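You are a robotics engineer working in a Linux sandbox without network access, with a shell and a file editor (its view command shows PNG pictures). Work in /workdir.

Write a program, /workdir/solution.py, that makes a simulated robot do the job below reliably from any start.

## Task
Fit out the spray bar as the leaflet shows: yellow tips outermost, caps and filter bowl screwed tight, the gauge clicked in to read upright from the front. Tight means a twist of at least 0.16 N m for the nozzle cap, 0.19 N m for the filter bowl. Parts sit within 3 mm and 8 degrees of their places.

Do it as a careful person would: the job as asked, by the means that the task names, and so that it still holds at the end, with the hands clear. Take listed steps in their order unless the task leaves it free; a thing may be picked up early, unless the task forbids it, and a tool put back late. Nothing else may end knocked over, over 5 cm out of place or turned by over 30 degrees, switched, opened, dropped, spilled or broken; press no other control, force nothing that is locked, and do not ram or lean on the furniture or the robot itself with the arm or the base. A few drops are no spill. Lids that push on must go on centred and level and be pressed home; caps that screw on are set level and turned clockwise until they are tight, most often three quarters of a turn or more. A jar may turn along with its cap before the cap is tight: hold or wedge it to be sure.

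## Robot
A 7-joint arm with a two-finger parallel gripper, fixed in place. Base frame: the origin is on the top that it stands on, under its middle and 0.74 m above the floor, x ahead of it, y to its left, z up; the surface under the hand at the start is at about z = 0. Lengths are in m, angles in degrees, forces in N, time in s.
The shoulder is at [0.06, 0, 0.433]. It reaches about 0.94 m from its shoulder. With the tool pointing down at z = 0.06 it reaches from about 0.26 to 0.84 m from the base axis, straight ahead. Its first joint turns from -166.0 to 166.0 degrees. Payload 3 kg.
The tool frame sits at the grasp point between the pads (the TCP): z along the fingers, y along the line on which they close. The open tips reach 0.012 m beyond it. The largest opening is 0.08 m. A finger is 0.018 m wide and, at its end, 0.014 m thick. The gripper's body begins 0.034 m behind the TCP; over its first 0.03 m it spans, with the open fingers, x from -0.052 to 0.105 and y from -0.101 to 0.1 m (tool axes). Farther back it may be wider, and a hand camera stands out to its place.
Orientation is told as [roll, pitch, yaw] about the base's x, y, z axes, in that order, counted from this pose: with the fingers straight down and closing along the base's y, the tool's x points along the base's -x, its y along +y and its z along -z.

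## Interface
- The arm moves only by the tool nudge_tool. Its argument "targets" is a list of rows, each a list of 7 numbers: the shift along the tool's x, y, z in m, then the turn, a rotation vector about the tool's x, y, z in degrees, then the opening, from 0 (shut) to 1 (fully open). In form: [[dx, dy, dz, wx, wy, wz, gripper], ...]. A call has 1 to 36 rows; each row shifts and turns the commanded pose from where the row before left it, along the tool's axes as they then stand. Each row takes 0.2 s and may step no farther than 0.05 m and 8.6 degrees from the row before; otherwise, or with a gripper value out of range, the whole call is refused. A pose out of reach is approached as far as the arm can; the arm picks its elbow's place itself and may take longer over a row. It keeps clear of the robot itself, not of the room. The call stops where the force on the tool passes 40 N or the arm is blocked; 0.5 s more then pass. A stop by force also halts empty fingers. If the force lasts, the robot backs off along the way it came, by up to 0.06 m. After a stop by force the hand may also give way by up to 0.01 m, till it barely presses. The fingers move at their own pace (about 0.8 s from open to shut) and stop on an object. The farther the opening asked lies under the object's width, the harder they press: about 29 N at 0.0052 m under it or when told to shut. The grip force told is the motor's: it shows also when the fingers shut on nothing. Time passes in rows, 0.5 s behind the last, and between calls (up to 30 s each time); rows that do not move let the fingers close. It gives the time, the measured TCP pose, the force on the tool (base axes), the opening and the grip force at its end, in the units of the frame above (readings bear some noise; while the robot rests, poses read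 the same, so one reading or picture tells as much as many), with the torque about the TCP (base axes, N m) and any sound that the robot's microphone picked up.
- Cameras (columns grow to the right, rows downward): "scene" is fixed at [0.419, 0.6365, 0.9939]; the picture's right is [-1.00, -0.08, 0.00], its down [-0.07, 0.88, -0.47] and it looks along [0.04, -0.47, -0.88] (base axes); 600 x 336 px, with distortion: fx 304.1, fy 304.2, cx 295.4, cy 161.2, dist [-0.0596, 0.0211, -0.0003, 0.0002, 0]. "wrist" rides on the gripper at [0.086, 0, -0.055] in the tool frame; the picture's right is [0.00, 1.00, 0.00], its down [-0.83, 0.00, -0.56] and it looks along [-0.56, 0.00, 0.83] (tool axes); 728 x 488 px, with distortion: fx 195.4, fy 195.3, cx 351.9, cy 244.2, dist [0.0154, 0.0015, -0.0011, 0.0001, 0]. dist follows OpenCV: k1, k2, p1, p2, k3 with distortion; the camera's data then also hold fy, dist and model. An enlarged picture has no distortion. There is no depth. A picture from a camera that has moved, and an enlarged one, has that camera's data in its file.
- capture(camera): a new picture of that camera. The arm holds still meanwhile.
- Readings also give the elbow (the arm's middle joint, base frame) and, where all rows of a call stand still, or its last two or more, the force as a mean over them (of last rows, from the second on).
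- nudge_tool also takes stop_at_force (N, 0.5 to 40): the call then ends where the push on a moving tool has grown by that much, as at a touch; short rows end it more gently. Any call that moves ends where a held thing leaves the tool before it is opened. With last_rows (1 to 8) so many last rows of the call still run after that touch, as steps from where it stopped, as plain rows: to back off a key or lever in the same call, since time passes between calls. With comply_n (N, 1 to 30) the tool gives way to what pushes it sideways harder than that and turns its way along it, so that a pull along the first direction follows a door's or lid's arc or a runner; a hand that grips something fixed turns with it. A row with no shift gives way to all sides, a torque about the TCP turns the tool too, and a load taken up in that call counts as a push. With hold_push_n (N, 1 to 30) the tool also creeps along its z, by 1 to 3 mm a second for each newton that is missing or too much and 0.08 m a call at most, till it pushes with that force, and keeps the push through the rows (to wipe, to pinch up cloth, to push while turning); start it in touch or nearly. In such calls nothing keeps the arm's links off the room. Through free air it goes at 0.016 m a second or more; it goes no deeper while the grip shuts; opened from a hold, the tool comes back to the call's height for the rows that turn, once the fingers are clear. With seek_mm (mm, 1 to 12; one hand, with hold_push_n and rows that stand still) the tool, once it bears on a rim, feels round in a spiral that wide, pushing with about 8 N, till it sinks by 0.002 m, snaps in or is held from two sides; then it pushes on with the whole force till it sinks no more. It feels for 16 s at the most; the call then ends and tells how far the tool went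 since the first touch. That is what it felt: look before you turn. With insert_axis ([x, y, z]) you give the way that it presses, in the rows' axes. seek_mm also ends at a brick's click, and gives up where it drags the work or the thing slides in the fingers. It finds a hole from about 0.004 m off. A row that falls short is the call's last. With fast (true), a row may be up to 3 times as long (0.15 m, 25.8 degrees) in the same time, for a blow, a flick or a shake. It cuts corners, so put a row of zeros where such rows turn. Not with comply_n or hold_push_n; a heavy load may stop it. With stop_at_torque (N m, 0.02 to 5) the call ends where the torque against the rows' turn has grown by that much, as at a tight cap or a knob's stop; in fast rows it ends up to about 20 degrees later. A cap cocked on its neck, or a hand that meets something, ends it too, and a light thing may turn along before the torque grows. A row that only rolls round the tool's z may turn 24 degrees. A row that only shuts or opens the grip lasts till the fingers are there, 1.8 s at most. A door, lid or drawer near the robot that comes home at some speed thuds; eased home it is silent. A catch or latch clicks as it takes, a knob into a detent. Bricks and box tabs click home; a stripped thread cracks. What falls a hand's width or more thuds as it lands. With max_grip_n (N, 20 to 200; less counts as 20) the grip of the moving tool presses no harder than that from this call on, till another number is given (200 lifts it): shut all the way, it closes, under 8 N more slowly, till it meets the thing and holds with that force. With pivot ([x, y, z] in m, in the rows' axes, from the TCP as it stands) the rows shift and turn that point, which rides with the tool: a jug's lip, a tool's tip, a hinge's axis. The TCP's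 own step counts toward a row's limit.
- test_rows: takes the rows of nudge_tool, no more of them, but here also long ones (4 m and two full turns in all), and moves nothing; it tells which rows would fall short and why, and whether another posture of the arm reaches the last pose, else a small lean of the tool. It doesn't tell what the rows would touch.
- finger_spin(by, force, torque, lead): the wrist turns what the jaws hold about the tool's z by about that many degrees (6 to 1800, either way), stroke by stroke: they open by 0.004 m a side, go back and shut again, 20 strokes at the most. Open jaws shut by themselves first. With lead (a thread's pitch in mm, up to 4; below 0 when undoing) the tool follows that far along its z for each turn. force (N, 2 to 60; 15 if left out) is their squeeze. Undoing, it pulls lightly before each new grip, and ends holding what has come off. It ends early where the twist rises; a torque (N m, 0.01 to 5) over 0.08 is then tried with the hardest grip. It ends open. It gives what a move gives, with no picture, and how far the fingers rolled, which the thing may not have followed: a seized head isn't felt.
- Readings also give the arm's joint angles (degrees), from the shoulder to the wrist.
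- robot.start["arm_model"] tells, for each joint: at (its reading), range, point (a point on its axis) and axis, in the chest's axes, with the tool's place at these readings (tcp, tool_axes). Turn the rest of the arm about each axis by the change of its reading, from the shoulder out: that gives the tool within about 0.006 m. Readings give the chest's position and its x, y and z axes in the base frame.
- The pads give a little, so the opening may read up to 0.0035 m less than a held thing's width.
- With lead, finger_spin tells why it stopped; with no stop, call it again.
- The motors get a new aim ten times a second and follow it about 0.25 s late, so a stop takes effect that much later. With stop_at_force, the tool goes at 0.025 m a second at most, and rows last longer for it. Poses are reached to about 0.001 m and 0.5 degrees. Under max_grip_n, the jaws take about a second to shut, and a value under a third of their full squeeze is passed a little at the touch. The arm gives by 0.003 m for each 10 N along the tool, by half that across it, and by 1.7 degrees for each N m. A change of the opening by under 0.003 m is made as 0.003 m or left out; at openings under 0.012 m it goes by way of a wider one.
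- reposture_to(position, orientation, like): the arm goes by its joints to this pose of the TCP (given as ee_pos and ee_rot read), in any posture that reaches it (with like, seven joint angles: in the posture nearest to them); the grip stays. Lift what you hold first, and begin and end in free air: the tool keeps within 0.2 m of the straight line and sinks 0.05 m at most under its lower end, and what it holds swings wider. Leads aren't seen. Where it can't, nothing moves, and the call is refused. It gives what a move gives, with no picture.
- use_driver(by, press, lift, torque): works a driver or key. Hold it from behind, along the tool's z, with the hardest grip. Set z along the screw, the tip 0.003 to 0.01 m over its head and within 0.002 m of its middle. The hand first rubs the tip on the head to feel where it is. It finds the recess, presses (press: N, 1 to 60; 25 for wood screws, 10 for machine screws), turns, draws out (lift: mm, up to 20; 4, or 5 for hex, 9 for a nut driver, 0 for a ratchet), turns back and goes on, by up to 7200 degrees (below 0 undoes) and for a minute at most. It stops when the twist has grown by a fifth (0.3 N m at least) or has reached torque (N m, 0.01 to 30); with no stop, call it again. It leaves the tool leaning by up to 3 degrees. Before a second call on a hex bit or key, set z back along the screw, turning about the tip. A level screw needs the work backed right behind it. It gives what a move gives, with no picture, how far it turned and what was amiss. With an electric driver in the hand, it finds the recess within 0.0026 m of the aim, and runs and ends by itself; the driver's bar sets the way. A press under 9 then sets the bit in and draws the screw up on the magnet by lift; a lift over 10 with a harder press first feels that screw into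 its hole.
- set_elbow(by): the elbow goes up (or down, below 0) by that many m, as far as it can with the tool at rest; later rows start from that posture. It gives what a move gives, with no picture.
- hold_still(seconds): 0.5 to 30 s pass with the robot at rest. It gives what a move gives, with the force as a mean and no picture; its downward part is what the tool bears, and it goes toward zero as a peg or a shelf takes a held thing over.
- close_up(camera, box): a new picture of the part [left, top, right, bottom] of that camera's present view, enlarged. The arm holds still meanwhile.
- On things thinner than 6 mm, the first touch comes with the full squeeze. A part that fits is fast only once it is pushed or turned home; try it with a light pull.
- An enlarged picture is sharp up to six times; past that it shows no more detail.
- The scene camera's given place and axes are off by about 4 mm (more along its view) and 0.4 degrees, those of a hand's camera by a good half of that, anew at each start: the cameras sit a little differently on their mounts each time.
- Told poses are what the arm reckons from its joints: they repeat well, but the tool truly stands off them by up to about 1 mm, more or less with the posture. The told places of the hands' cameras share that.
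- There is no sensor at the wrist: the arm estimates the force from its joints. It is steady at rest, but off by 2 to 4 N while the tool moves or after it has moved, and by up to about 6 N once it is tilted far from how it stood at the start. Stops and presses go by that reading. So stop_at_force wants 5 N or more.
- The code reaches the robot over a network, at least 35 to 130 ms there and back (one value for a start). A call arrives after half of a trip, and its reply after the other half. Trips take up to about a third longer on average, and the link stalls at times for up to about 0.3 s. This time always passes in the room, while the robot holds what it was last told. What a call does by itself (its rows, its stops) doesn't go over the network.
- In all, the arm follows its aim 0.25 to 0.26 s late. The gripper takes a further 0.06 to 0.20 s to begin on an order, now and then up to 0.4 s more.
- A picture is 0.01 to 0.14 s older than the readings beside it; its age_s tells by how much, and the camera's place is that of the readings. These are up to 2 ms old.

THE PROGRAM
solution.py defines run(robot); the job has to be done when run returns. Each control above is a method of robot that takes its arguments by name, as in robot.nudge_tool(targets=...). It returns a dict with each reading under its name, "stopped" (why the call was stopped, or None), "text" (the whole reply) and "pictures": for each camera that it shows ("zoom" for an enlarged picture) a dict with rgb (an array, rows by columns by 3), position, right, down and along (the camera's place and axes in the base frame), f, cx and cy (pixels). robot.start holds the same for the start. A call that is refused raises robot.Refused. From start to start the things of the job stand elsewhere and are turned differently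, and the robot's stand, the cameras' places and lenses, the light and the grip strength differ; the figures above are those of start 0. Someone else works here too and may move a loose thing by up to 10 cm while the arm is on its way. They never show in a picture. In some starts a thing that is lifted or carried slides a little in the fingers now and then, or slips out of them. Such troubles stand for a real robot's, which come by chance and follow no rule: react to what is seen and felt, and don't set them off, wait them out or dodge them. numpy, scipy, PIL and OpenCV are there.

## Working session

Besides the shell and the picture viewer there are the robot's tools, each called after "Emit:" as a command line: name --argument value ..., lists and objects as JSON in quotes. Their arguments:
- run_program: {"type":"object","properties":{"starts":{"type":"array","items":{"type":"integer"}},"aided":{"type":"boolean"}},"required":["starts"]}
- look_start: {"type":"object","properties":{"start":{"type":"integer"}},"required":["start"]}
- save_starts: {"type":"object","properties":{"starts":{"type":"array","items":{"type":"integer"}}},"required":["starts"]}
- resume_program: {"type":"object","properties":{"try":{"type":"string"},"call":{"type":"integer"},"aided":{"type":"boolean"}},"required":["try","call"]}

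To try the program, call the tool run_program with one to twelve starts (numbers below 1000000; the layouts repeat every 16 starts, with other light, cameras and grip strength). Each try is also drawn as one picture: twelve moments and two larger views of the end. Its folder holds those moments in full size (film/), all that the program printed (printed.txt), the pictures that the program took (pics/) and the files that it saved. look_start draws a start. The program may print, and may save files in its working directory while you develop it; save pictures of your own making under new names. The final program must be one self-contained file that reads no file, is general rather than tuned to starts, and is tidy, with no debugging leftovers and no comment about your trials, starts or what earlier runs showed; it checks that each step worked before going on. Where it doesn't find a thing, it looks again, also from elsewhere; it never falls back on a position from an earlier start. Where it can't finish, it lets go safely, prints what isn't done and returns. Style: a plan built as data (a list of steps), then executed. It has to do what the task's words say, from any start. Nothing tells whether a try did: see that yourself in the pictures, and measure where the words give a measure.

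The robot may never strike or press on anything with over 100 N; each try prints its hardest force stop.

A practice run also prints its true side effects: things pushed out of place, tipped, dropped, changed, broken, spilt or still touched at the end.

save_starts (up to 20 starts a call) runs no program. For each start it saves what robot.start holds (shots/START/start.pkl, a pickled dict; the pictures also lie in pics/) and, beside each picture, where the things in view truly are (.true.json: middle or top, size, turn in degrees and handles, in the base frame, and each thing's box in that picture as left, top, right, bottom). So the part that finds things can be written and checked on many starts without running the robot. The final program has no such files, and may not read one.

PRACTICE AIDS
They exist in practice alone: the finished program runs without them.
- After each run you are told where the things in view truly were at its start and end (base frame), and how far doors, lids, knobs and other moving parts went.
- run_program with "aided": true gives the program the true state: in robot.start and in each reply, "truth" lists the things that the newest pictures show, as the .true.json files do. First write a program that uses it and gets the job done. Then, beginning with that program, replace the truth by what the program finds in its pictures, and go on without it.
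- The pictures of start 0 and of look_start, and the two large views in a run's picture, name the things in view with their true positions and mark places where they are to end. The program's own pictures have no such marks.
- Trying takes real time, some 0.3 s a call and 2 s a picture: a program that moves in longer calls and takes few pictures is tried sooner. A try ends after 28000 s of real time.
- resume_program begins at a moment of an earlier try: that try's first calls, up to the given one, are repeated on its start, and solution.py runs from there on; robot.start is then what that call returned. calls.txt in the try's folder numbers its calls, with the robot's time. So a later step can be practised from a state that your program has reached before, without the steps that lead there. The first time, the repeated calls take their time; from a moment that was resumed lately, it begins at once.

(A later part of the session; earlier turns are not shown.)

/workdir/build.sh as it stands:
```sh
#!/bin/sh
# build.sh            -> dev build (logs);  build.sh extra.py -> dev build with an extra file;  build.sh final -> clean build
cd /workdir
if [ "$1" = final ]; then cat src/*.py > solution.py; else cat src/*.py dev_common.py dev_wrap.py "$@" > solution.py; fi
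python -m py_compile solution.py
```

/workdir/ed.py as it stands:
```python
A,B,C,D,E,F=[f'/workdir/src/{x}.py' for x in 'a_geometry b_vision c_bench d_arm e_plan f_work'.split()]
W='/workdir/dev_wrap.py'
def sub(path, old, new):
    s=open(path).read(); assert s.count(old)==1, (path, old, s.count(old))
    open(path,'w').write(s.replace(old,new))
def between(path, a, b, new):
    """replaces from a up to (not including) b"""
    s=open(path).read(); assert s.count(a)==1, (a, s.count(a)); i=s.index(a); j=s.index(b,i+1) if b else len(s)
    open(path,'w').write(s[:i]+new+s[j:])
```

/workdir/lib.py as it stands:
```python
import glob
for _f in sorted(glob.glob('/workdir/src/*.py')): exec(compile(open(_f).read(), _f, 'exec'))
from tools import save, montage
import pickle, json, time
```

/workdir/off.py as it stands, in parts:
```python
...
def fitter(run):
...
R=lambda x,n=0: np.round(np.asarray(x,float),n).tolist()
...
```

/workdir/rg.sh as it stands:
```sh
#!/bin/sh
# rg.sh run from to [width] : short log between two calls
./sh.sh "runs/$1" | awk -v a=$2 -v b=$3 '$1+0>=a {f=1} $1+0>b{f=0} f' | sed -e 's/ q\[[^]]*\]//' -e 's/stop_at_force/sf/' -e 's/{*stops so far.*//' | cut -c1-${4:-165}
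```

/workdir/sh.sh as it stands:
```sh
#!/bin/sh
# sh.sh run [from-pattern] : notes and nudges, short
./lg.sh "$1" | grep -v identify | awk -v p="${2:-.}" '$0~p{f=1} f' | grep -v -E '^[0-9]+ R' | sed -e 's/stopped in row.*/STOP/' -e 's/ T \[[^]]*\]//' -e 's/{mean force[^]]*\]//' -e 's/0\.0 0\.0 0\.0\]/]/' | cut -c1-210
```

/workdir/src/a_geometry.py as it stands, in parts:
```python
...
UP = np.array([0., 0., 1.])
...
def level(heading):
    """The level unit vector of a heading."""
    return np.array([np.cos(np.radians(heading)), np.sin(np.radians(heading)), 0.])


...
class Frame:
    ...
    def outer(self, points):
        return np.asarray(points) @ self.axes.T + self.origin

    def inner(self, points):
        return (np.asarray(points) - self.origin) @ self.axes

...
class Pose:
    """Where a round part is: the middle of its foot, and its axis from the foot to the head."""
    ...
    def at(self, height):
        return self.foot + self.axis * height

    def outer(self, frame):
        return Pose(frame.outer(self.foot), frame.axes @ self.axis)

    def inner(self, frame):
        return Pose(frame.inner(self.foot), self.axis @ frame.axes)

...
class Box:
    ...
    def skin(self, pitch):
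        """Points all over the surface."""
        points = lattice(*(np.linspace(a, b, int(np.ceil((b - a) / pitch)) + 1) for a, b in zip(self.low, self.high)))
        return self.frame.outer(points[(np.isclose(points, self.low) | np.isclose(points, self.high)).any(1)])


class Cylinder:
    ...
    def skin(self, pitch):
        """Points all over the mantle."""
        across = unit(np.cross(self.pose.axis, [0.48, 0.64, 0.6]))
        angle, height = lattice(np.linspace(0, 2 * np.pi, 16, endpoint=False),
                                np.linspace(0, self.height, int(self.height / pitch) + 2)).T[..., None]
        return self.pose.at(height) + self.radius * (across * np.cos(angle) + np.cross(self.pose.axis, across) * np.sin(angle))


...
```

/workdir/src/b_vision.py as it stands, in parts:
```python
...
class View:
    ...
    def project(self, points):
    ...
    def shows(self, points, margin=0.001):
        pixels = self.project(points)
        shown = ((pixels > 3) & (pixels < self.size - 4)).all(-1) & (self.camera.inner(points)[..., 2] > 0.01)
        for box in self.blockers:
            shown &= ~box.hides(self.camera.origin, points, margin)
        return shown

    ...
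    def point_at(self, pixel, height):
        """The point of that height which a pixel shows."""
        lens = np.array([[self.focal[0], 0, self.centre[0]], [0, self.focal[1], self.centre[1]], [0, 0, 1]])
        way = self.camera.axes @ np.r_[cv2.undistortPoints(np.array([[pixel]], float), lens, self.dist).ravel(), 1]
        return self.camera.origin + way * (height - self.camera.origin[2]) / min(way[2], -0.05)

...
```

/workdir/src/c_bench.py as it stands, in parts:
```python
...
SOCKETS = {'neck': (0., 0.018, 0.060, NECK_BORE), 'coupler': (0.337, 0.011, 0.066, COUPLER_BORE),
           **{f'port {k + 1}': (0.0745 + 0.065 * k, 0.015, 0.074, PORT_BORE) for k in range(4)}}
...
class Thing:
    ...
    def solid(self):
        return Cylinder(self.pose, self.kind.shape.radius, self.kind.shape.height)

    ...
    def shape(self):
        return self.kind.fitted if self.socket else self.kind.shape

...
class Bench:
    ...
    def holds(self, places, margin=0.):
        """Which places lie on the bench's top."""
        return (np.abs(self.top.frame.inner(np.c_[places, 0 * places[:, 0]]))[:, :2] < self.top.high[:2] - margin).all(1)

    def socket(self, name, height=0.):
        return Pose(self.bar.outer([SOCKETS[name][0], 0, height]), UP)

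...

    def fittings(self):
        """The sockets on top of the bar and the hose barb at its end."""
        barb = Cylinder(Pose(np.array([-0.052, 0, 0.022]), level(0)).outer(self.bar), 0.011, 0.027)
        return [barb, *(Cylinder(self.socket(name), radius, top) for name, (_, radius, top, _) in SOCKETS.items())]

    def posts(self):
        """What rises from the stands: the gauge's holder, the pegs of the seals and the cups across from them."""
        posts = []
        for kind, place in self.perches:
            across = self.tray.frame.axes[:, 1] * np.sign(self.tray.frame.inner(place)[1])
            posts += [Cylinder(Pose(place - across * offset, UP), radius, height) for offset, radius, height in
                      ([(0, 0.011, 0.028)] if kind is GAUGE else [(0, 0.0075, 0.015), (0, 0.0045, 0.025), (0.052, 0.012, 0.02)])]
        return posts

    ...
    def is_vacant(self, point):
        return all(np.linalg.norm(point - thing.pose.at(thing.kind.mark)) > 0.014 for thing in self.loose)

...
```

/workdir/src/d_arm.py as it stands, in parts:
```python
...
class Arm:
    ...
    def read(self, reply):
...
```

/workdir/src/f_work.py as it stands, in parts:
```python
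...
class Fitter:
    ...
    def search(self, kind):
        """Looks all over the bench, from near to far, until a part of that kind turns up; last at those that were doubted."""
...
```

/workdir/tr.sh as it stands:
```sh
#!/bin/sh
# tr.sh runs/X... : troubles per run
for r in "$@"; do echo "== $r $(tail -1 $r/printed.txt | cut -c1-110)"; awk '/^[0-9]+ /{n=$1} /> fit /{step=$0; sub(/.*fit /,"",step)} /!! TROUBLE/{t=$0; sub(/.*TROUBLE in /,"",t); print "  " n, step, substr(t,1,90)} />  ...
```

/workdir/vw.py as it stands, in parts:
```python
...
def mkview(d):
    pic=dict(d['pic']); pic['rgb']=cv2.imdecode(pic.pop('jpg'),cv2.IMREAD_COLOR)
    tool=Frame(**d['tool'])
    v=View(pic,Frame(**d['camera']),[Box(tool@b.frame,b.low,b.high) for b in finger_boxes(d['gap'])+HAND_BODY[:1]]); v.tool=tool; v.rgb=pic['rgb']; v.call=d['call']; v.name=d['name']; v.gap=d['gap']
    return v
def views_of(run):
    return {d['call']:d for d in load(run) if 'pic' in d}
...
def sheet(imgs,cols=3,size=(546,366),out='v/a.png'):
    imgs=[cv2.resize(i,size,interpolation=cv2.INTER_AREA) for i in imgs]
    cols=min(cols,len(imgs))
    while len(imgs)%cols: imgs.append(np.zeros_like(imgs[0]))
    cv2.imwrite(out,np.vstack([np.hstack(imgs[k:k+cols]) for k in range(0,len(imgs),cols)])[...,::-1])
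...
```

View /workdir/v/a.png

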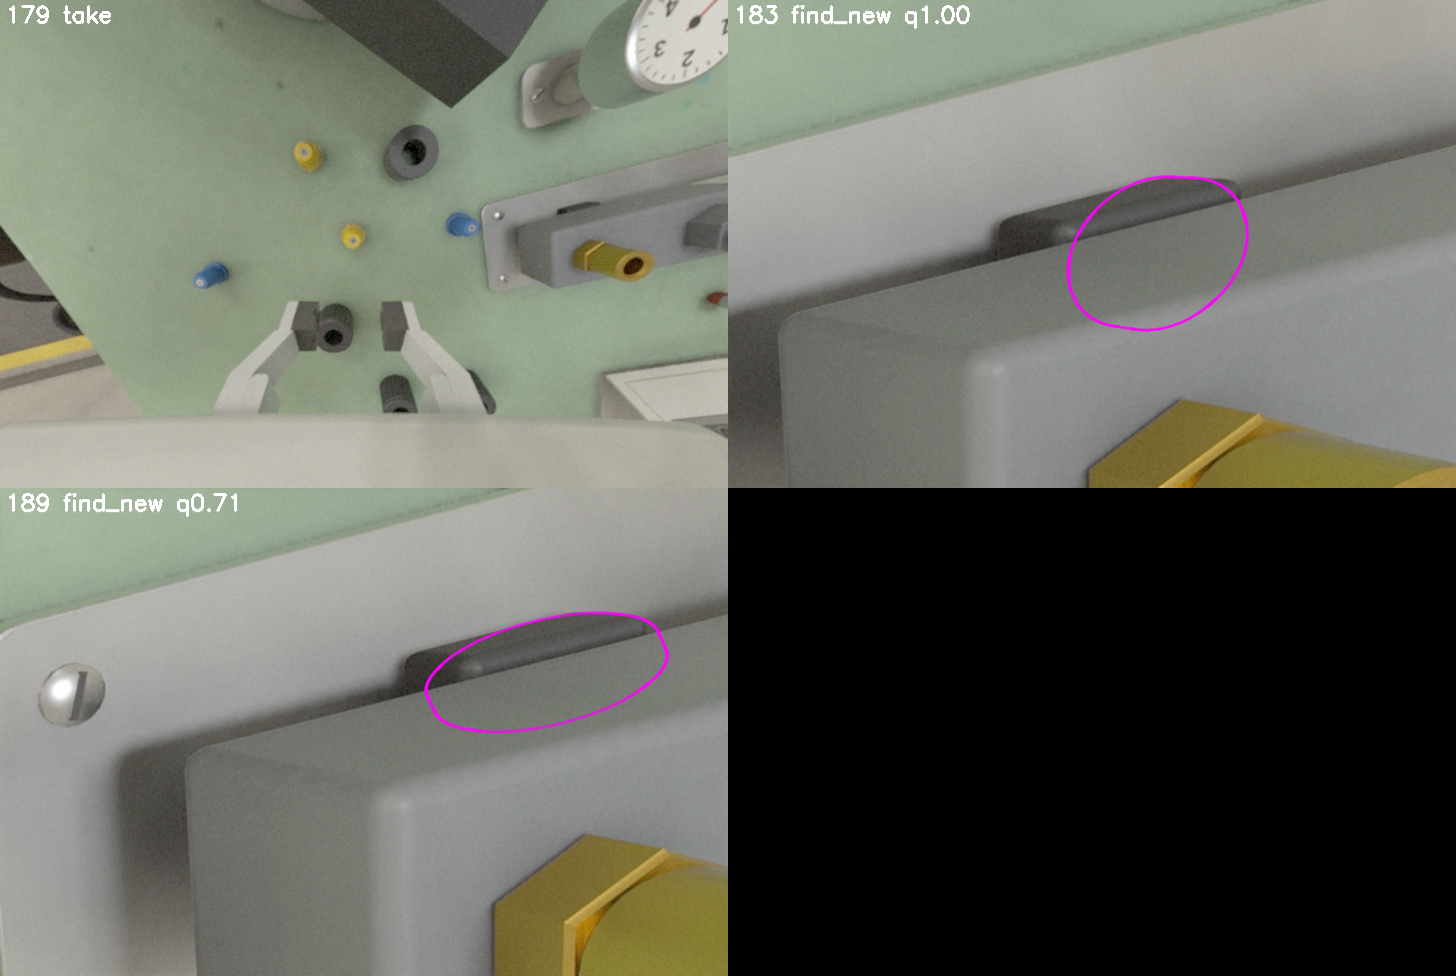

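```bash
cd /workdir && cat > t46.py <<'E'
import re,glob,sys,numpy as np
rows={}
for r in sorted(sum((glob.glob(g) for g in sys.argv[1:]),[])):
    for l in open(r+'/log.txt'):
        m=re.search(r'# identify (.*?)\(P\[(.*?)\](ax\[(.*?)\])? ([-0-9.e]+)\)',l)
        if m:
            q=float(m.group(5)); ax=eval(m.group(4)) if m.group(4) else (0,0,1)
            if q>.5: rows.setdefault((m.group(1),'up' if ax[2]>.9 else 'inv' if ax[2]<-.9 else 'lying'),[]).append((q,r[5:],m.group(2)))
for k,v in sorted(rows.items()):
    v.sort(); print(k,len(v),'med',v[len(v)//2][0],[(q,r.replace('_start',':'),p) for q,r,p in v[:4] if q<.8])
E
python t46.py 'runs/042*' 'runs/034*' 'runs/033*' | cut -c1-330; ./rg.sh 042_start111 652 672 200; grep -n "40" runs/042_start111/log.txt | grep -i "stopped" | cut -c1-260 | head -4;  grep -n -i "force on the tool\|passed 40\|stops so far" runs/042_start98/log.txt | cut -c1-50 | head -2
```

```text
('blue tip', 'up') 38 med 0.936 []
('cap', 'inv') 3 med 0.535 [(0.513, '034:4', '177.3, -546.5, 28.1'), (0.535, '034:4', '182.7, -546.7, 28.1'), (0.56, '034:4', '181.6, -546.9, 28.1')]
('cap', 'up') 77 med 0.989 []
('filter bowl', 'lying') 30 med 0.772 [(0.508, '042:111', '144.8, 332.4, 24.2'), (0.509, '034:11', '497.2, 211.5, 24.7'), (0.512, '034:11', '632.9, 692.0, 23.2'), (0.535, '034:2', '209.1, 543.5, 24.4')]
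('filter bowl', 'up') 2 med 0.965 [(0.645, '034:8', '368.8, 247.4, 1.0')]
('filter element', 'lying') 1 med 0.807 []
('filter element', 'up') 19 med 0.837 [(0.664, '034:14', '372.3, 31.4, -1.0'), (0.664, '034:8', '398.7, 131.8, -1.0'), (0.694, '042:101', '537.3, 232.3, -0.4'), (0.695, '042:97', '601.4, -348.2, -0.2')]
('gauge', 'lying') 1 med 0.816 []
('gauge', 'up') 19 med 1.0 [(0.767, '042:100', '188.9, -75.7, 8.4')]
('seal', 'lying') 3 med 0.627 [(0.551, '042:99', '61.4, -211.1, 10.4'), (0.627, '042:105', '289.6, -109.0, 14.5'), (0.769, '042:99', '495.2, -323.0, 14.4')]
('seal', 'up') 75 med 1.0 [(0.525, '042:99', '488.8, -313.5, 4.9'), (0.642, '034:9', '690.4, 291.9, 15.1')]
('strainer', 'lying') 1 med 0.849 []
('strainer', 'up') 76 med 0.746 [(0.653, '034:13', '536.7, -428.6, -1.1'), (0.653, '042:105', '561.7, 14.3, -1.4'), (0.655, '034:8', '598.6, 124.5, -0.7'), (0.656, '033:2', '431.1, 410.9, -1.4')]
('yellow tip', 'up') 40 med 0.951 []
652 finger_spin {by: 1440 force: 15 torque: 0.28 lead: 3} -> 1128.0 [0.3007 0.1674 0.0946] [-0.2 0.3 -150.9] F [-0.5 0.6 0.3] gap 0.0509 0.1    
653 finger_spin {by: 1440 force: 30 torque: 0.28 lead: 3} -> 1152.2 [0.2999 0.1677 0.0945] [0.4 -0.3 -6.8] F [0.8 0.3 0.7] gap 0.0506 0.0 the twist at the wrist rose to the torque asked for [stopped: 
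654 finger_spin {by: 1440 force: 30 torque: 0.28 lead: 3} -> 1164.2 [0.2999 0.1678 0.0943] [0.2 -0.3 -7.9] F [0.3 0.1 -1.9] gap 0.0506 0.1 the twist at the wrist rose to the torque asked for [stopped:
655 n {1 [0.0 0.0 0.0 ] g 45.1} -> 1165.2 [0.2999 0.1678 0.0943] [0.2 -0.3 -7.9] F [0.2 0.1 -1.8] gap 0.0448 0.1    
656 n {5 [-0.2 0.1 -39.0 ] g 45.1} -> 1166.8 [0.2997 0.1677 0.1331] [0.2 -0.3 -7.9] F [1.9 0.5 -0.3] gap 0.0448 0.1   
657 n {1 [-0.1 0.0 -12.0 ] g 45.1} -> 1167.5 [0.2996 0.1673 0.1445] [0.2 -0.3 -7.9] F [-0.2 -0.4 -0.7] gap 0.0448 0.0   
  # locate SdarkP[299.8 168.0 65.5]->(P[300.0 167.9 66.0] 0.87) TRUE cap d[0.1 0.0 -1.0] tilt 0 yaw 127.0
  # > fit (filter element neck)
  # > search (filter element)
  # choose (filter element neck) -> (filter elementP[546.3 630.3 -0.5] Way(at [545.4 629.5 49.9] h40 l20 hov[0.0 0.0 72.0] c1.14)) 6.8s
  # > take (filter elementP[546.3 630.3 -0.5] Way(at [545.4 629.5 49.9] h40 l20 hov[0.0 0.0 72.0] c1.14))
660 n {1 [0.0 0.0 0.0 ] g 37.0} -> 1176.4 [0.2998 0.1674 0.1446] [0.2 -0.3 -7.9] F [-0.3 -0.5 -0.5] gap 0.0368 0.0    
  # !! TROUBLE in take the arm has no free route
  # > recover ()
661 hold_still {seconds: 2.0} -> 1181.7 [0.2998 0.1674 0.1446] [0.2 -0.3 -7.9] F [0.0 -0.3 -0.8] gap 0.0368 0.0    
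  # > look_at ([0.3 0.167 0.145] 0.22)
663 n {1 [0.0 0.0 0.0 ] g 80.0} -> 1185.0 [0.3549 0.2058 0.2199] [-0.1 14.9 34.8] F [0.1 0.0 0.5] gap 0.0797 0.1    
  # notice 0 0 0 0 0 1 1 1
  # > inspect (neck)
  # > search (filter element)
  # choose (filter element neck) -> (filter elementP[546.3 630.3 -0.5] Way(at [544.6 630.6 50.4] h170 l-30 hov[0.0 0.0 72.0] c0.81)) 7.1s
  # > take (filter elementP[546.3 630.3 -0.5] Way(at [544.6 630.6 50.4] h170 l-30 hov[0.0 0.0 72.0] c0.81))
666 n {1 [0.0 0.0 0.0 ] g 37.0} -> 1194.5 [0.3549 0.2058 0.2199] [-0.1 14.9 34.8] F [0.0 0.1 0.5] gap 0.0371 0.1    
  # notice 0 0 0 0 0 1 1 1
  # locate SgreenP[546.3 630.3 -0.5]->(P[546.3 630.1 0.9] 0.779) TRUE element d[-0.3 0.9 -0.9] tilt 0 yaw -133.0
258:236 nudge_tool {'targets': '14 rows sum [-0.1, 0.0, 15.6, 0.0, 0.0, 0.0] g 0.0', 'stop_at_force': 7.0} -> 254.2 [0.3007, 0.3628, 0.097] [-0.4, 0.1, 60.0] F [0.8, -0.2, 1.1] T [-0.11, -0.06, -0.17] gap 0.0336 30.3 stopped in row 4: the force on the tool pas
259:237 nudge_tool {'targets': '12 rows sum [-0.0, 0.1, 13.8, -0.4, 0.1, -0.0] g 0.0', 'stop_at_force': 7.0} -> 255.4 [0.3007, 0.3628, 0.0969] [-0.3, 0.1, 60.0] F [-0.5, 1.0, 1.2] T [-0.1, -0.11, -0.15] gap 0.0336 29.8 stopped in row 3: the force on the tool c
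263:239 finger_spin {'by': 1440, 'force': 30, 'torque': 0.28, 'lead': 3} -> 343.2 [0.3008, 0.3622, 0.0897] [-0.1, -0.7, 101.5] F [1.0, -0.6, 1.0] T [0.16, 0.37, -0.31] gap 0.0518 0.1 the twist at the wrist rose to the torque asked for ['stopped: the twist at t
264:240 finger_spin {'by': 1440, 'force': 30, 'torque': 0.28, 'lead': 3} -> 355.2 [0.3008, 0.3623, 0.0893] [0.0, -0.7, 101.6] F [-1.0, -0.4, 1.9] T [-0.03, 0.11, -0.17] gap 0.0509 0.1 the twist at the wrist rose to the torque asked for ['stopped: the twist at 
139:140 nudge_tool {'targets': '11 rows sum [-0.0,
140:141 nudge_tool {'targets': '3 rows sum [-0.0, 
```

```bash
cd /workdir && cat > t47.py <<'E'
from off import *
from vw import *
f=fitter('runs/042_start105'); V=views_of('runs/042_start105'); b=f.bench
v=mkview(V[183])
for px,z in (((998-728,255),.004),((1000-728,222),.010),((1240-728,182),.010),((1000-728,222),.012),((1240-728,182),.012),((1000-728,222),.014)):
    print(px,z,R(b.bar.inner(v.point_at(np.array(px,float),z))*1e3,1))
f=fitter('runs/042_start99'); V=views_of('runs/042_start99'); b=f.bench
import re
L=open('runs/042_start99/log.txt').read().split('\n')
c=[int(L[i-1].split()[0]) for i,l in enumerate(L) if 'identify seal(P[495.2' in l or 'identify seal(P[488.8' in l]
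print(c)
imgs=[]
for k in c:
    v=mkview(V[k]); img=(255*(v.rgb/255.)**.55).astype(np.uint8)
    for u0,u1 in((.025,.049),):
        for x,y in v.project(Box(b.bar,(u0,-.028,.004),(u1,.028,.012)).skin(1)): cv2.circle(img,(int(x),int(y)),3,(255,0,255),-1)
    imgs.append(img)
sheet(imgs,2,(728,488))
E
python t47.py
```

```text
(270, 255) 0.004 [318.1, -17.6, 4.0]
(272, 222) 0.01 [323.6, -24.4, 10.0]
(512, 182) 0.01 [292.2, -21.5, 10.0]
(272, 222) 0.012 [325.5, -25.1, 12.0]
(512, 182) 0.012 [294.5, -22.3, 12.0]
(272, 222) 0.014 [327.4, -25.8, 14.0]
[483, 495]
```

View /workdir/v/a.png

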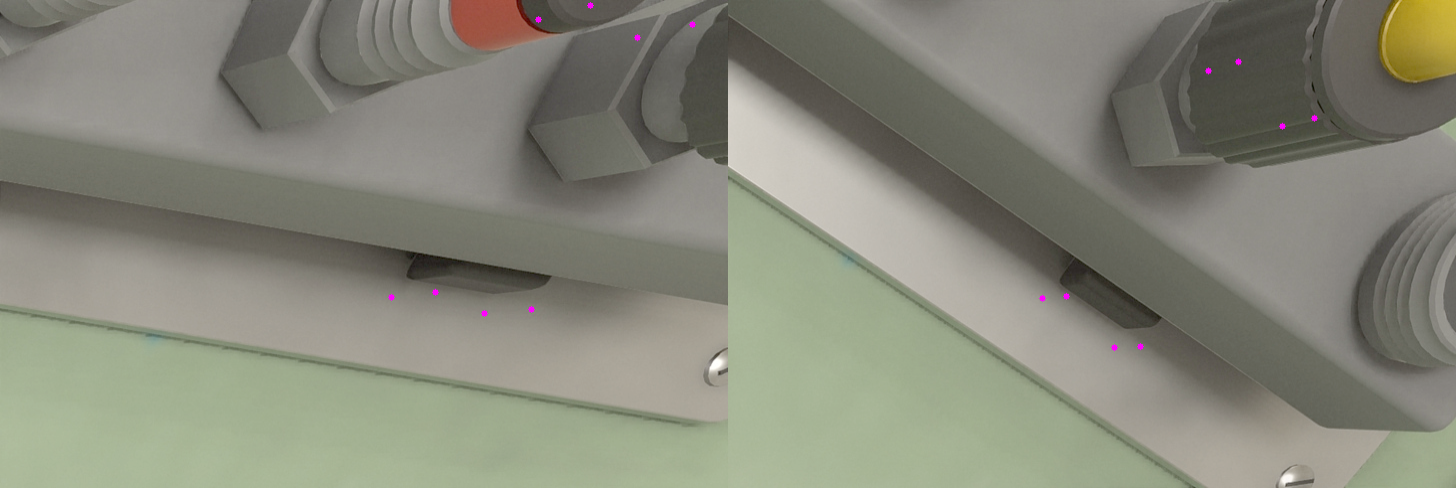

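```bash
cd /workdir && python - <<'E'
from ed import *
between(C,"    def fittings(self):","    def posts(self):",'''    def fittings(self):
        """The sockets on top of the bar, the hose barb at its end and the two dark feet under it."""
        level_ones = [((-0.052, 0, 0.022), 0, 0.011, 0.027), ((0.037, -0.025, 0.008), 90, 0.014, 0.05), ((0.307, -0.025, 0.008), 90, 0.014, 0.05)]
        return [*(Cylinder(self.socket(name), radius, top) for name, (_, radius, top, _) in SOCKETS.items()),
                *(Cylinder(Pose(np.array(end), level(heading)).outer(self.bar), *size) for end, heading, *size in level_ones)]

''')
sub(C,"""            if quality > 0.55 and self.is_vacant(pose.at(kind.mark)) and view.shows(thing.solid.skin(0.01)).mean() > 0.6 \\
                    and self.holds(pose.at(kind.shape.height / 2)[None, :2], 0.008)[0]:""","""            if quality > (0.66 if kind.colour == 'black' else 0.55) and self.is_vacant(pose.at(kind.mark)) \\
                    and close.shows(thing.solid.skin(0.01) + UP * 0.003).mean() > 0.5 \\
                    and self.holds(pose.at(kind.shape.height / 2)[None, :2], 0.008)[0]:""")
E
./rg.sh 042_start98 757 800 200 | grep "#"; python vw.py runs/042_start98 765 769 -g
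```

```text
  # measure_load like 0.96 d[-0.3 0.8 -0.4] P[30.3 -0.0 29.7]ax[-0.749 0.0 -0.663] lean 48.5 tilt 92.4 TRUE bowl d[0.3 1.0 -0.5] tilt 93 yaw -152.0
  # way_to_socket (neck) -> None 
  # > set_down ()
  # > lower (Way(at [140.0 520.0 46.1] h130 l38 hov[0.0 0.0 72.0] c0.35) [0.14 0.52 0.0])
  # !! TROUBLE in measure_load the filter bowl was not seen in the fingers
  # notice 0 0 0 0 0 0 1 1
  # > search (filter bowl)
  # choose (filter bowl neck) -> (filter bowlP[140.4 519.5 0.0] Way(at [140.4 519.5 43.4] h80 l-0 hov[0.0 0.0 72.0] c0.00)) 3.5s
  # > take (filter bowlP[140.4 519.5 0.0] Way(at [140.4 519.5 43.4] h80 l-0 hov[0.0 0.0 72.0] c0.00))
  # notice 0 0 0 0 0 0 1 1
  # locate SpaleP[140.4 519.5 0.0]->(P[142.3 513.4 2.1] 1) TRUE bowl d[0.7 0.6 -1.6] tilt 0 yaw -49.0
  # locate SpaleP[142.3 513.4 2.1]->(P[142.6 513.8 1.0] 0.974) TRUE bowl d[0.4 0.2 -0.5] tilt 0 yaw -49.0
  # measure_load like 0.84 d[0.3 0.6 0.3] P[-0.4 0.0 43.4]ax[0.0 -0.0 -1.0] lean -0.0 tilt 0.2 TRUE bowl d[-0.8 0.4 -0.6] tilt 0 yaw -49.0
  # way_to_socket (neck) -> Way(at [300.1 436.2 94.9] h60 l-0 hov[13.0 22.0 64.0] c0.03) 
  # > put (neck Way(at [300.1 436.2 94.9] h60 l-0 hov[13.0 22.0 64.0] c0.03))
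  # measure_load like 0.67 d[0.3 0.2 0.0] P[-0.4 -0.0 43.4]ax[0.0 -0.0 -1.0] lean -0.0 tilt 0.2 TRUE bowl d[0.4 0.7 -0.4] tilt 0 yaw -69.0
  # locate SgreenP[300.3 436.5 44.0]->(P[299.9 437.2 43.6] 1) TRUE element d[0.1 0.8 0.4] tilt 0 yaw -51.0
```

View /workdir/v/a.png

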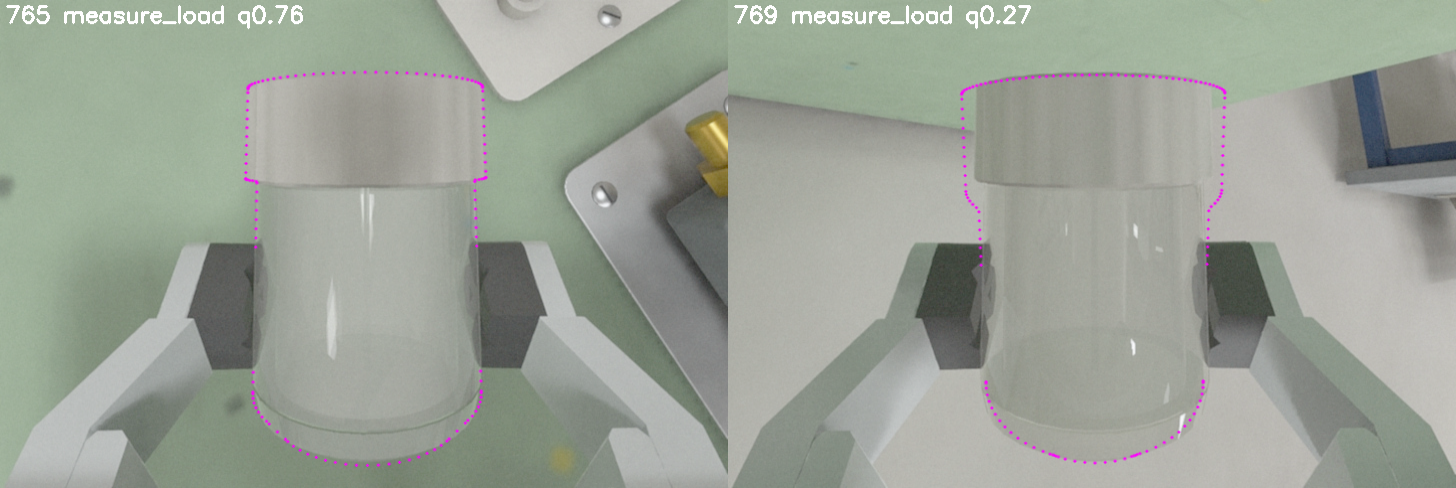

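```bash
cd /workdir && ./build.sh && rm -rf src_bak8 && cp -r src src_bak8
```

```text
(no output)
```

Emit:
run_program --starts '[102,103,104,106,107,108,109,110]' --aided true

```text
start 102: the program ran to its end; ended at 1568 s after 884 calls; force stops 1, the hardest at 40 N; side effects: none; picture: runs/043_start102/film.png
truly, at the start (base frame, m): nozzle strainer middle [0.547, 0.234, 0.022], turned 130.0 degrees; nozzle seal middle [0.687, 0.285, 0.017], turned -135.0 degrees; yellow spray tip middle [0.195, -0.272, 0.011], turned -142.0 degrees; nozzle strainer middle [0.643, 0.073, 0.022], turned -176.0 degrees; nozzle seal middle [0.655, 0.253, 0.017], turned -135.0 degrees; blue spray tip middle [0.195, -0.345, 0.011], turned -145.0 degrees; nozzle strainer middle [0.761, 0.134, 0.022], turned -120.0 degrees; nozzle seal middle [0.623, 0.222, 0.017], turned -135.0 degrees; blue spray tip middle [0.222, -0.235, 0.011], turned 138.0 degrees; nozzle strainer middle [0.46, 0.295, 0.022], turned -17.0 degrees; nozzle seal middle [0.591, 0.19, 0.017], turned -135.0 degrees; yellow spray tip middle [0.08, -0.258, 0.011], turned 71.0 degrees; filter element middle [0.788, 0.342, 0.028], turned 129.0 degrees; nozzle cap middle [0.167, -0.136, 0.014], turned -112.0 degrees; nozzle cap middle [0.1, -0.197, 0.014], turned -157.0 degrees; nozzle cap middle [0.307, -0.229, 0.014], turned -134.0 degrees
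truly, at the end (base frame, m): yellow spray tip middle [0.469, 0.045, 0.097], turned -52.0 degrees; blue spray tip middle [0.377, -0.047, 0.097], turned -54.0 degrees; blue spray tip middle [0.423, -0.002, 0.097], turned -162.0 degrees; yellow spray tip middle [0.331, -0.093, 0.097], turned 139.0 degrees; filter element middle [0.521, 0.097, 0.072], turned 110.0 degrees; nozzle cap middle [0.331, -0.093, 0.079], turned -178.0 degrees; nozzle cap middle [0.377, -0.047, 0.079], turned -3.0 degrees; nozzle cap middle [0.469, 0.045, 0.08], turned -100.0 degrees; nozzle cap middle [0.423, -0.001, 0.079], turned 119.0 degrees; filter bowl middle [0.521, 0.097, 0.082], turned -169.0 degrees; pressure gauge middle [0.283, -0.141, 0.072], turned -135.0 degrees; leaflet middle [0.596, -0.189, 0.133], turned -134.0 degrees

start 103: the program ran to its end; ended at 1728 s after 898 calls; force stops 0; side effects: none; picture: runs/043_start103/film.png
truly, at the start (base frame, m): nozzle strainer middle [0.282, 0.757, 0.022], turned 68.0 degrees; nozzle seal middle [0.284, 0.687, 0.017], turned -90.0 degrees; nozzle strainer middle [0.224, 0.543, 0.022], turned -135.0 degrees; nozzle seal middle [0.284, 0.642, 0.017], turned -90.0 degrees; nozzle strainer middle [0.092, 0.506, 0.022], turned 153.0 degrees; nozzle seal middle [0.284, 0.597, 0.017], turned -90.0 degrees; blue spray tip middle [0.282, 0.05, 0.011], turned -71.0 degrees; nozzle strainer middle [0.198, 0.251, 0.022], turned -19.0 degrees; nozzle seal middle [0.284, 0.552, 0.017], turned -90.0 degrees; yellow spray tip middle [0.28, 0.0, 0.011], turned -76.0 degrees; filter element middle [0.396, 0.284, 0.028], turned 153.0 degrees; nozzle cap middle [0.336, 0.036, 0.014], turned -115.0 degrees; nozzle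 cap middle [0.315, -0.055, 0.014], turned -88.0 degrees; nozzle cap middle [0.46, 0.05, 0.014], turned -89.0 degrees; nozzle cap middle [0.487, -0.071, 0.014], turned -13.0 degrees; filter bowl middle [0.185, 0.368, 0.023], turned -150.0 degrees
truly, at the end (base frame, m): yellow spray tip middle [0.3, 0.168, 0.097], turned -50.0 degrees; blue spray tip middle [0.301, 0.233, 0.097], turned 37.0 degrees; blue spray tip middle [0.301, 0.298, 0.097], turned -112.0 degrees; yellow spray tip middle [0.301, 0.363, 0.097], turned -77.0 degrees; filter element middle [0.301, 0.437, 0.072], turned -177.0 degrees; nozzle cap middle [0.3, 0.363, 0.079], turned -94.0 degrees; nozzle cap middle [0.3, 0.298, 0.079], turned -126.0 degrees; nozzle cap middle [0.3, 0.168, 0.079], turned 117.0 degrees; nozzle cap middle [0.3, 0.233, 0.079], turned -79.0 degrees; filter bowl middle [0.3, 0.437, 0.082], turned -104.0 degrees; pressure gauge middle [0.3, 0.1, 0.072], turned -90.0 degrees; leaflet middle [0.539, 0.297, 0.133], turned -90.0 degrees

start 104: the program ran to its end; ended at 1570 s after 860 calls; force stops 0; side effects: none; picture: runs/043_start104/film.png
truly, at the start (base frame, m): nozzle strainer middle [0.633, 0.177, 0.022], turned 95.0 degrees; nozzle seal middle [0.757, 0.427, 0.017], turned -135.0 degrees; yellow spray tip middle [0.413, -0.088, 0.011], turned -103.0 degrees; nozzle strainer middle [0.599, 0.125, 0.022], turned 38.0 degrees; nozzle seal middle [0.726, 0.395, 0.017], turned -135.0 degrees; blue spray tip middle [0.168, -0.051, 0.011], turned -155.0 degrees; nozzle strainer middle [0.461, 0.419, 0.022], turned 85.0 degrees; nozzle seal middle [0.694, 0.363, 0.017], turned -135.0 degrees; blue spray tip middle [0.307, -0.035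, 0.011], turned -101.0 degrees; nozzle strainer middle [0.865, 0.172, 0.022], turned -86.0 degrees; nozzle seal middle [0.662, 0.332, 0.017], turned -135.0 degrees; yellow spray tip middle [0.216, -0.191, 0.011], turned -142.0 degrees; filter element middle [0.399, 0.132, 0.028], turned 81.0 degrees; nozzle cap middle [0.239, 0.002, 0.014], turned -121.0 degrees; nozzle cap middle [0.265, -0.113, 0.014], turned 129.0 degrees; nozzle cap middle [0.362, -0.154, 0.014], turned 17.0 degrees
truly, at the end (base frame, m): yellow spray tip middle [0.539, 0.186, 0.097], turned -64.0 degrees; blue spray tip middle [0.447, 0.094, 0.097], turned -164.0 degrees; blue spray tip middle [0.493, 0.14, 0.097], turned -120.0 degrees; yellow spray tip middle [0.402, 0.048, 0.097], turned -82.0 degrees; filter element middle [0.592, 0.238, 0.072], turned -29.0 degrees; nozzle cap middle [0.539, 0.186, 0.079], turned -53.0 degrees; nozzle cap middle [0.448, 0.094, 0.079], turned 67.0 degrees; nozzle cap middle [0.494, 0.14, 0.079], turned -37.0 degrees; nozzle cap middle [0.402, 0.048, 0.079], turned 32.0 degrees; filter bowl middle [0.592, 0.239, 0.082], turned 19.0 degrees; pressure gauge middle [0.354, 0.0, 0.072], turned -135.0 degrees; leaflet middle [0.655, -0.085, 0.133], turned -135.0 degrees

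start 106: the program ran to its end; ended at 1606 s after 862 calls; force stops 0; side effects: none; picture: runs/043_start106/film.png
truly, at the start (base frame, m): nozzle strainer middle [0.743, -0.45, 0.022], turned -61.0 degrees; yellow spray tip middle [0.111, -0.388, 0.011], turned 151.0 degrees; nozzle strainer middle [0.606, -0.387, 0.022], turned 64.0 degrees; blue spray tip middle [-0.041, -0.241, 0.011], turned -35.0 degrees; nozzle strainer middle [0.612, -0.194, 0.022], turned -22.0 degrees; nozzle seal middle [0.747, -0.284, 0.017], turned 180.0 degrees; blue spray tip middle [0.173, -0.171, 0.011], turned -176.0 degrees; nozzle strainer middle [0.881, -0.231, 0.022], turned 148.0 degrees; nozzle seal middle [0.702, -0.284, 0.017], turned 180.0 degrees; yellow spray tip middle [0.018, -0.213, 0.011], turned 149.0 degrees; filter element middle [0.674, -0.03, 0.028], turned -37.0 degrees; nozzle cap middle [0.25, -0.423, 0.014], turned -148.0 degrees; nozzle cap middle [0.098, -0.216, 0.014], turned 155.0 degrees; nozzle cap middle [0.125, -0.33, 0.014], turned -25.0 degrees; nozzle cap middle [0.026, -0.371, 0.014], turned 177.0 degrees; filter bowl middle [0.467, -0.186, 0.023], turned -2.0 degrees
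truly, at the end (base frame, m): yellow spray tip middle [0.513, -0.3, 0.097], turned -159.0 degrees; blue spray tip middle [0.384, -0.3, 0.097], turned 34.0 degrees; blue spray tip middle [0.449, -0.3, 0.097], turned 142.0 degrees; yellow spray tip middle [0.318, -0.3, 0.097], turned -162.0 degrees; filter element middle [0.588, -0.3, 0.072], turned -65.0 degrees; nozzle cap middle [0.513, -0.3, 0.079], turned 150.0 degrees; nozzle cap middle [0.383, -0.3, 0.079], turned -54.0 degrees; nozzle cap middle [0.448, -0.3, 0.079], turned -86.0 degrees; nozzle cap middle [0.318, -0.3, 0.079], turned 134.0 degrees; filter bowl middle [0.587, -0.3, 0.082], turned 124.0 degrees; pressure gauge middle [0.25, -0.3, 0.072], turned 180.0 degrees; leaflet middle [0.432, -0.572, 0.133], turned -179.0 degrees

start 107: the program ran to its end; ended at 1501 s after 809 calls; force stops 0; side effects: none; picture: runs/043_start107/film.png
truly, at the start (base frame, m): nozzle strainer middle [0.756, 0.093, 0.022], turned -15.0 degrees; nozzle seal middle [0.722, 0.321, 0.017], turned -135.0 degrees; yellow spray tip middle [0.189, -0.066, 0.011], turned -116.0 degrees; nozzle seal middle [0.69, 0.289, 0.017], turned -135.0 degrees; blue spray tip middle [0.237, -0.312, 0.011], turned -126.0 degrees; nozzle strainer middle [0.42, 0.363, 0.022], turned -125.0 degrees; nozzle seal middle [0.659, 0.257, 0.017], turned -135.0 degrees; blue spray tip middle [0.242, -0.078, 0.011], turned -117.0 degrees; nozzle strainer middle [0.311, 0.069, 0.022], turned 27.0 degrees; nozzle seal middle [0.627, 0.225, 0.017], turned -135.0 degrees; yellow spray tip middle [0.148, -0.261, 0.011], turned -132.0 degrees; filter element middle [0.499, -0.107, 0.028], turned 117.0 degrees; nozzle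 cap middle [0.304, -0.176, 0.014], turned -160.0 degrees; nozzle cap middle [0.158, -0.141, 0.014], turned -105.0 degrees; nozzle cap middle [0.276, -0.246, 0.014], turned -132.0 degrees; nozzle cap middle [0.347, -0.328, 0.014], turned -139.0 degrees
truly, at the end (base frame, m): yellow spray tip middle [0.367, -0.058, 0.097], turned -135.0 degrees; blue spray tip middle [0.458, 0.035, 0.097], turned -67.0 degrees; blue spray tip middle [0.412, -0.012, 0.097], turned -67.0 degrees; yellow spray tip middle [0.504, 0.08, 0.097], turned -51.0 degrees; filter element middle [0.556, 0.133, 0.072], turned 147.0 degrees; nozzle cap middle [0.504, 0.08, 0.079], turned -144.0 degrees; nozzle cap middle [0.366, -0.058, 0.079], turned -158.0 degrees; nozzle cap middle [0.458, 0.034, 0.079], turned 177.0 degrees; nozzle cap middle [0.412, -0.012, 0.08], turned -114.0 degrees; filter bowl middle [0.556, 0.132, 0.082], turned -159.0 degrees; pressure gauge middle [0.318, -0.106, 0.072], turned -137.0 degrees; leaflet middle [0.633, -0.173, 0.133], turned -135.0 degrees

start 108: the program ran to its end; ended at 1600 s after 829 calls; force stops 0; side effects: none; picture: runs/043_start108/film.png
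truly, at the start (base frame, m): nozzle strainer middle [0.623, 0.408, 0.022], turned -72.0 degrees; nozzle seal middle [0.687, 0.285, 0.017], turned -135.0 degrees; yellow spray tip middle [0.144, -0.162, 0.011], turned -147.0 degrees; nozzle strainer middle [0.685, 0.0, 0.022], turned 96.0 degrees; nozzle seal middle [0.655, 0.253, 0.017], turned -135.0 degrees; blue spray tip middle [0.062, -0.235, 0.011], turned -144.0 degrees; nozzle strainer middle [0.776, 0.056, 0.022], turned -20.0 degrees; nozzle seal middle [0.623, 0.222, 0.017], turned -135.0 degrees; blue spray tip middle [0.17, -0.198, 0.011], turned -157.0 degrees; nozzle strainer middle [0.676, 0.096, 0.022], turned 13.0 degrees; nozzle seal middle [0.591, 0.19, 0.017], turned -135.0 degrees; yellow spray tip middle [0.052, -0.169, 0.011], turned -107.0 degrees; filter element middle [0.364, 0.135, 0.028], turned 27.0 degrees; nozzle cap middle [0.316, -0.215, 0.014], turned -153.0 degrees; nozzle cap middle [0.225, -0.25, 0.014], turned -74.0 degrees; nozzle cap middle [0.261, -0.3, 0.014], turned -25.0 degrees
truly, at the end (base frame, m): yellow spray tip middle [0.469, 0.045, 0.097], turned -67.0 degrees; blue spray tip middle [0.376, -0.048, 0.097], turned -64.0 degrees; blue spray tip middle [0.423, -0.002, 0.097], turned -56.0 degrees; yellow spray tip middle [0.331, -0.094, 0.097], turned -49.0 degrees; filter element middle [0.522, 0.097, 0.072], turned 18.0 degrees; nozzle cap middle [0.469, 0.045, 0.079], turned 157.0 degrees; nozzle cap middle [0.423, -0.001, 0.079], turned -118.0 degrees; nozzle cap middle [0.377, -0.047, 0.079], turned -77.0 degrees; nozzle cap middle [0.331, -0.093, 0.079], turned -152.0 degrees; filter bowl middle [0.521, 0.097, 0.082], turned 180.0 degrees; pressure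 gauge middle [0.283, -0.141, 0.072], turned -135.0 degrees; leaflet middle [0.558, -0.23, 0.133], turned -138.0 degrees

start 109: the program ran to its end; ended at 1675 s after 970 calls; force stops 0; side effects: none; picture: runs/043_start109/film.png
truly, at the start (base frame, m): nozzle strainer middle [0.875, -0.194, 0.022], turned 116.0 degrees; nozzle seal middle [0.787, -0.284, 0.017], turned 180.0 degrees; yellow spray tip middle [0.18, -0.366, 0.011], turned -157.0 degrees; nozzle strainer middle [0.555, -0.156, 0.022], turned 177.0 degrees; nozzle seal middle [0.742, -0.284, 0.017], turned 180.0 degrees; blue spray tip middle [0.079, -0.195, 0.011], turned 174.0 degrees; nozzle strainer middle [0.539, -0.429, 0.022], turned -90.0 degrees; nozzle seal middle [0.697, -0.284, 0.017], turned 180.0 degrees; blue spray tip middle [0.132, -0.247, 0.011], turned -5.0 degrees; nozzle strainer middle [0.406, -0.413, 0.022], turned -102.0 degrees; nozzle seal middle [0.652, -0.284, 0.017], turned 180.0 degrees; yellow spray tip middle [0.028, -0.26, 0.011], turned -159.0 degrees; filter element middle [0.367, -0.154, 0.028], turned -13.0 degrees; nozzle cap middle [0.065, -0.319, 0.014], turned -180.0 degrees; nozzle cap middle [0.01, -0.338, 0.014], turned 166.0 degrees; nozzle cap middle [0.07, -0.407, 0.014], turned -176.0 degrees
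truly, at the end (base frame, m): yellow spray tip middle [0.462, -0.3, 0.097], turned -107.0 degrees; blue spray tip middle [0.332, -0.3, 0.097], turned 44.0 degrees; blue spray tip middle [0.398, -0.301, 0.097], turned -45.0 degrees; yellow spray tip middle [0.268, -0.3, 0.097], turned -113.0 degrees; filter element middle [0.537, -0.301, 0.072], turned -13.0 degrees; nozzle cap middle [0.463, -0.3, 0.079], turned 156.0 degrees; nozzle cap middle [0.268, -0.3, 0.079], turned 140.0 degrees; nozzle cap middle [0.398, -0.3, 0.079], turned 130.0 degrees; nozzle cap middle [0.333, -0.3, 0.079], turned 72.0 degrees; filter bowl middle [0.537, -0.3, 0.082], turned 106.0 degrees; pressure gauge middle [0.2, -0.3, 0.072], turned 180.0 degrees; leaflet middle [0.375, -0.569, 0.133], turned 180.0 degrees

start 110: the program ran to its end; ended at 1583 s after 831 calls; force stops 0; side effects: none; picture: runs/043_start110/film.png
truly, at the start (base frame, m): nozzle strainer middle [0.447, 0.313, 0.022], turned 92.0 degrees; nozzle seal middle [0.758, 0.356, 0.017], turned -135.0 degrees; yellow spray tip middle [0.264, -0.058, 0.011], turned -138.0 degrees; nozzle strainer middle [0.527, 0.312, 0.022], turned -104.0 degrees; nozzle seal middle [0.726, 0.324, 0.017], turned -135.0 degrees; blue spray tip middle [0.162, -0.223, 0.011], turned -170.0 degrees; nozzle strainer middle [0.741, 0.116, 0.022], turned -102.0 degrees; nozzle seal middle [0.694, 0.292, 0.017], turned -135.0 degrees; blue spray tip middle [0.322, -0.026, 0.011], turned -133.0 degrees; nozzle strainer middle [0.581, 0.021, 0.022], turned -49.0 degrees; nozzle seal middle [0.662, 0.261, 0.017], turned -135.0 degrees; yellow spray tip middle [0.221, -0.142, 0.011], turned -111.0 degrees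; filter element middle [0.371, 0.032, 0.028], turned 93.0 degrees; nozzle cap middle [0.401, -0.177, 0.014], turned -104.0 degrees; nozzle cap middle [0.235, -0.222, 0.014], turned -157.0 degrees; nozzle cap middle [0.4, -0.275, 0.014], turned -120.0 degrees
truly, at the end (base frame, m): yellow spray tip middle [0.539, 0.115, 0.097], turned -158.0 degrees; blue spray tip middle [0.494, 0.069, 0.097], turned -100.0 degrees; blue spray tip middle [0.447, 0.023, 0.097], turned 47.0 degrees; yellow spray tip middle [0.402, -0.022, 0.097], turned -50.0 degrees; filter element middle [0.592, 0.168, 0.072], turned 133.0 degrees; nozzle cap middle [0.54, 0.115, 0.079], turned 49.0 degrees; nozzle cap middle [0.402, -0.023, 0.079], turned 174.0 degrees; nozzle cap middle [0.448, 0.023, 0.079], turned 175.0 degrees; nozzle cap middle [0.494, 0.069, 0.079], turned 155.0 degrees; filter bowl middle [0.592, 0.168, 0.082], turned -160.0 degrees; pressure gauge middle [0.354, -0.071, 0.072], turned -135.0 degrees; leaflet middle [0.667, -0.137, 0.133], turned -135.0 degrees
```

```bash
cd /workdir && ./tr.sh runs/043_* 
```

```text
== runs/043_start102 
  677 (cap port 4) set_down
  800 (filter bowl neck) set_down
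== runs/043_start103 
  472 refused
  541 (yellow tip port 4) set_down
  730 refused
     x4
  737 (filter bowl neck) take the filter bowl is no longer where it was
  738 refused
     x4
  769 (filter bowl neck) set_down
     x2
== runs/043_start104 
  536 (blue tip port 3) set_down
  707 (cap port 4) set_down
== runs/043_start106 
  721 (filter bowl neck) set_down
  745 DROP in nudge_tool
  748 (filter bowl neck) measure_load the filter bowl slipped out of the fingers
  776 (filter bowl neck) set_down
== runs/043_start107 
  619 (cap port 4) set_down
  717 (filter bowl neck) set_down
  784 refused
     x4
== runs/043_start108 
  618 (cap port 4) set_down
  715 (filter bowl neck) set_down
     x2
== runs/043_start109 
  421 lift_off
  433 (seal port 3) set_down
  448 (seal port 3) put the seal is not in its place
  471 (seal port 3) take the fingers missed the seal
  527 DROP in nudge_tool
  651 refused
  855 (filter bowl neck) set_down
     x2
== runs/043_start110 
  480 (blue tip port 3) set_down
  481 refused
  716 (filter bowl neck) set_down
     x2
```

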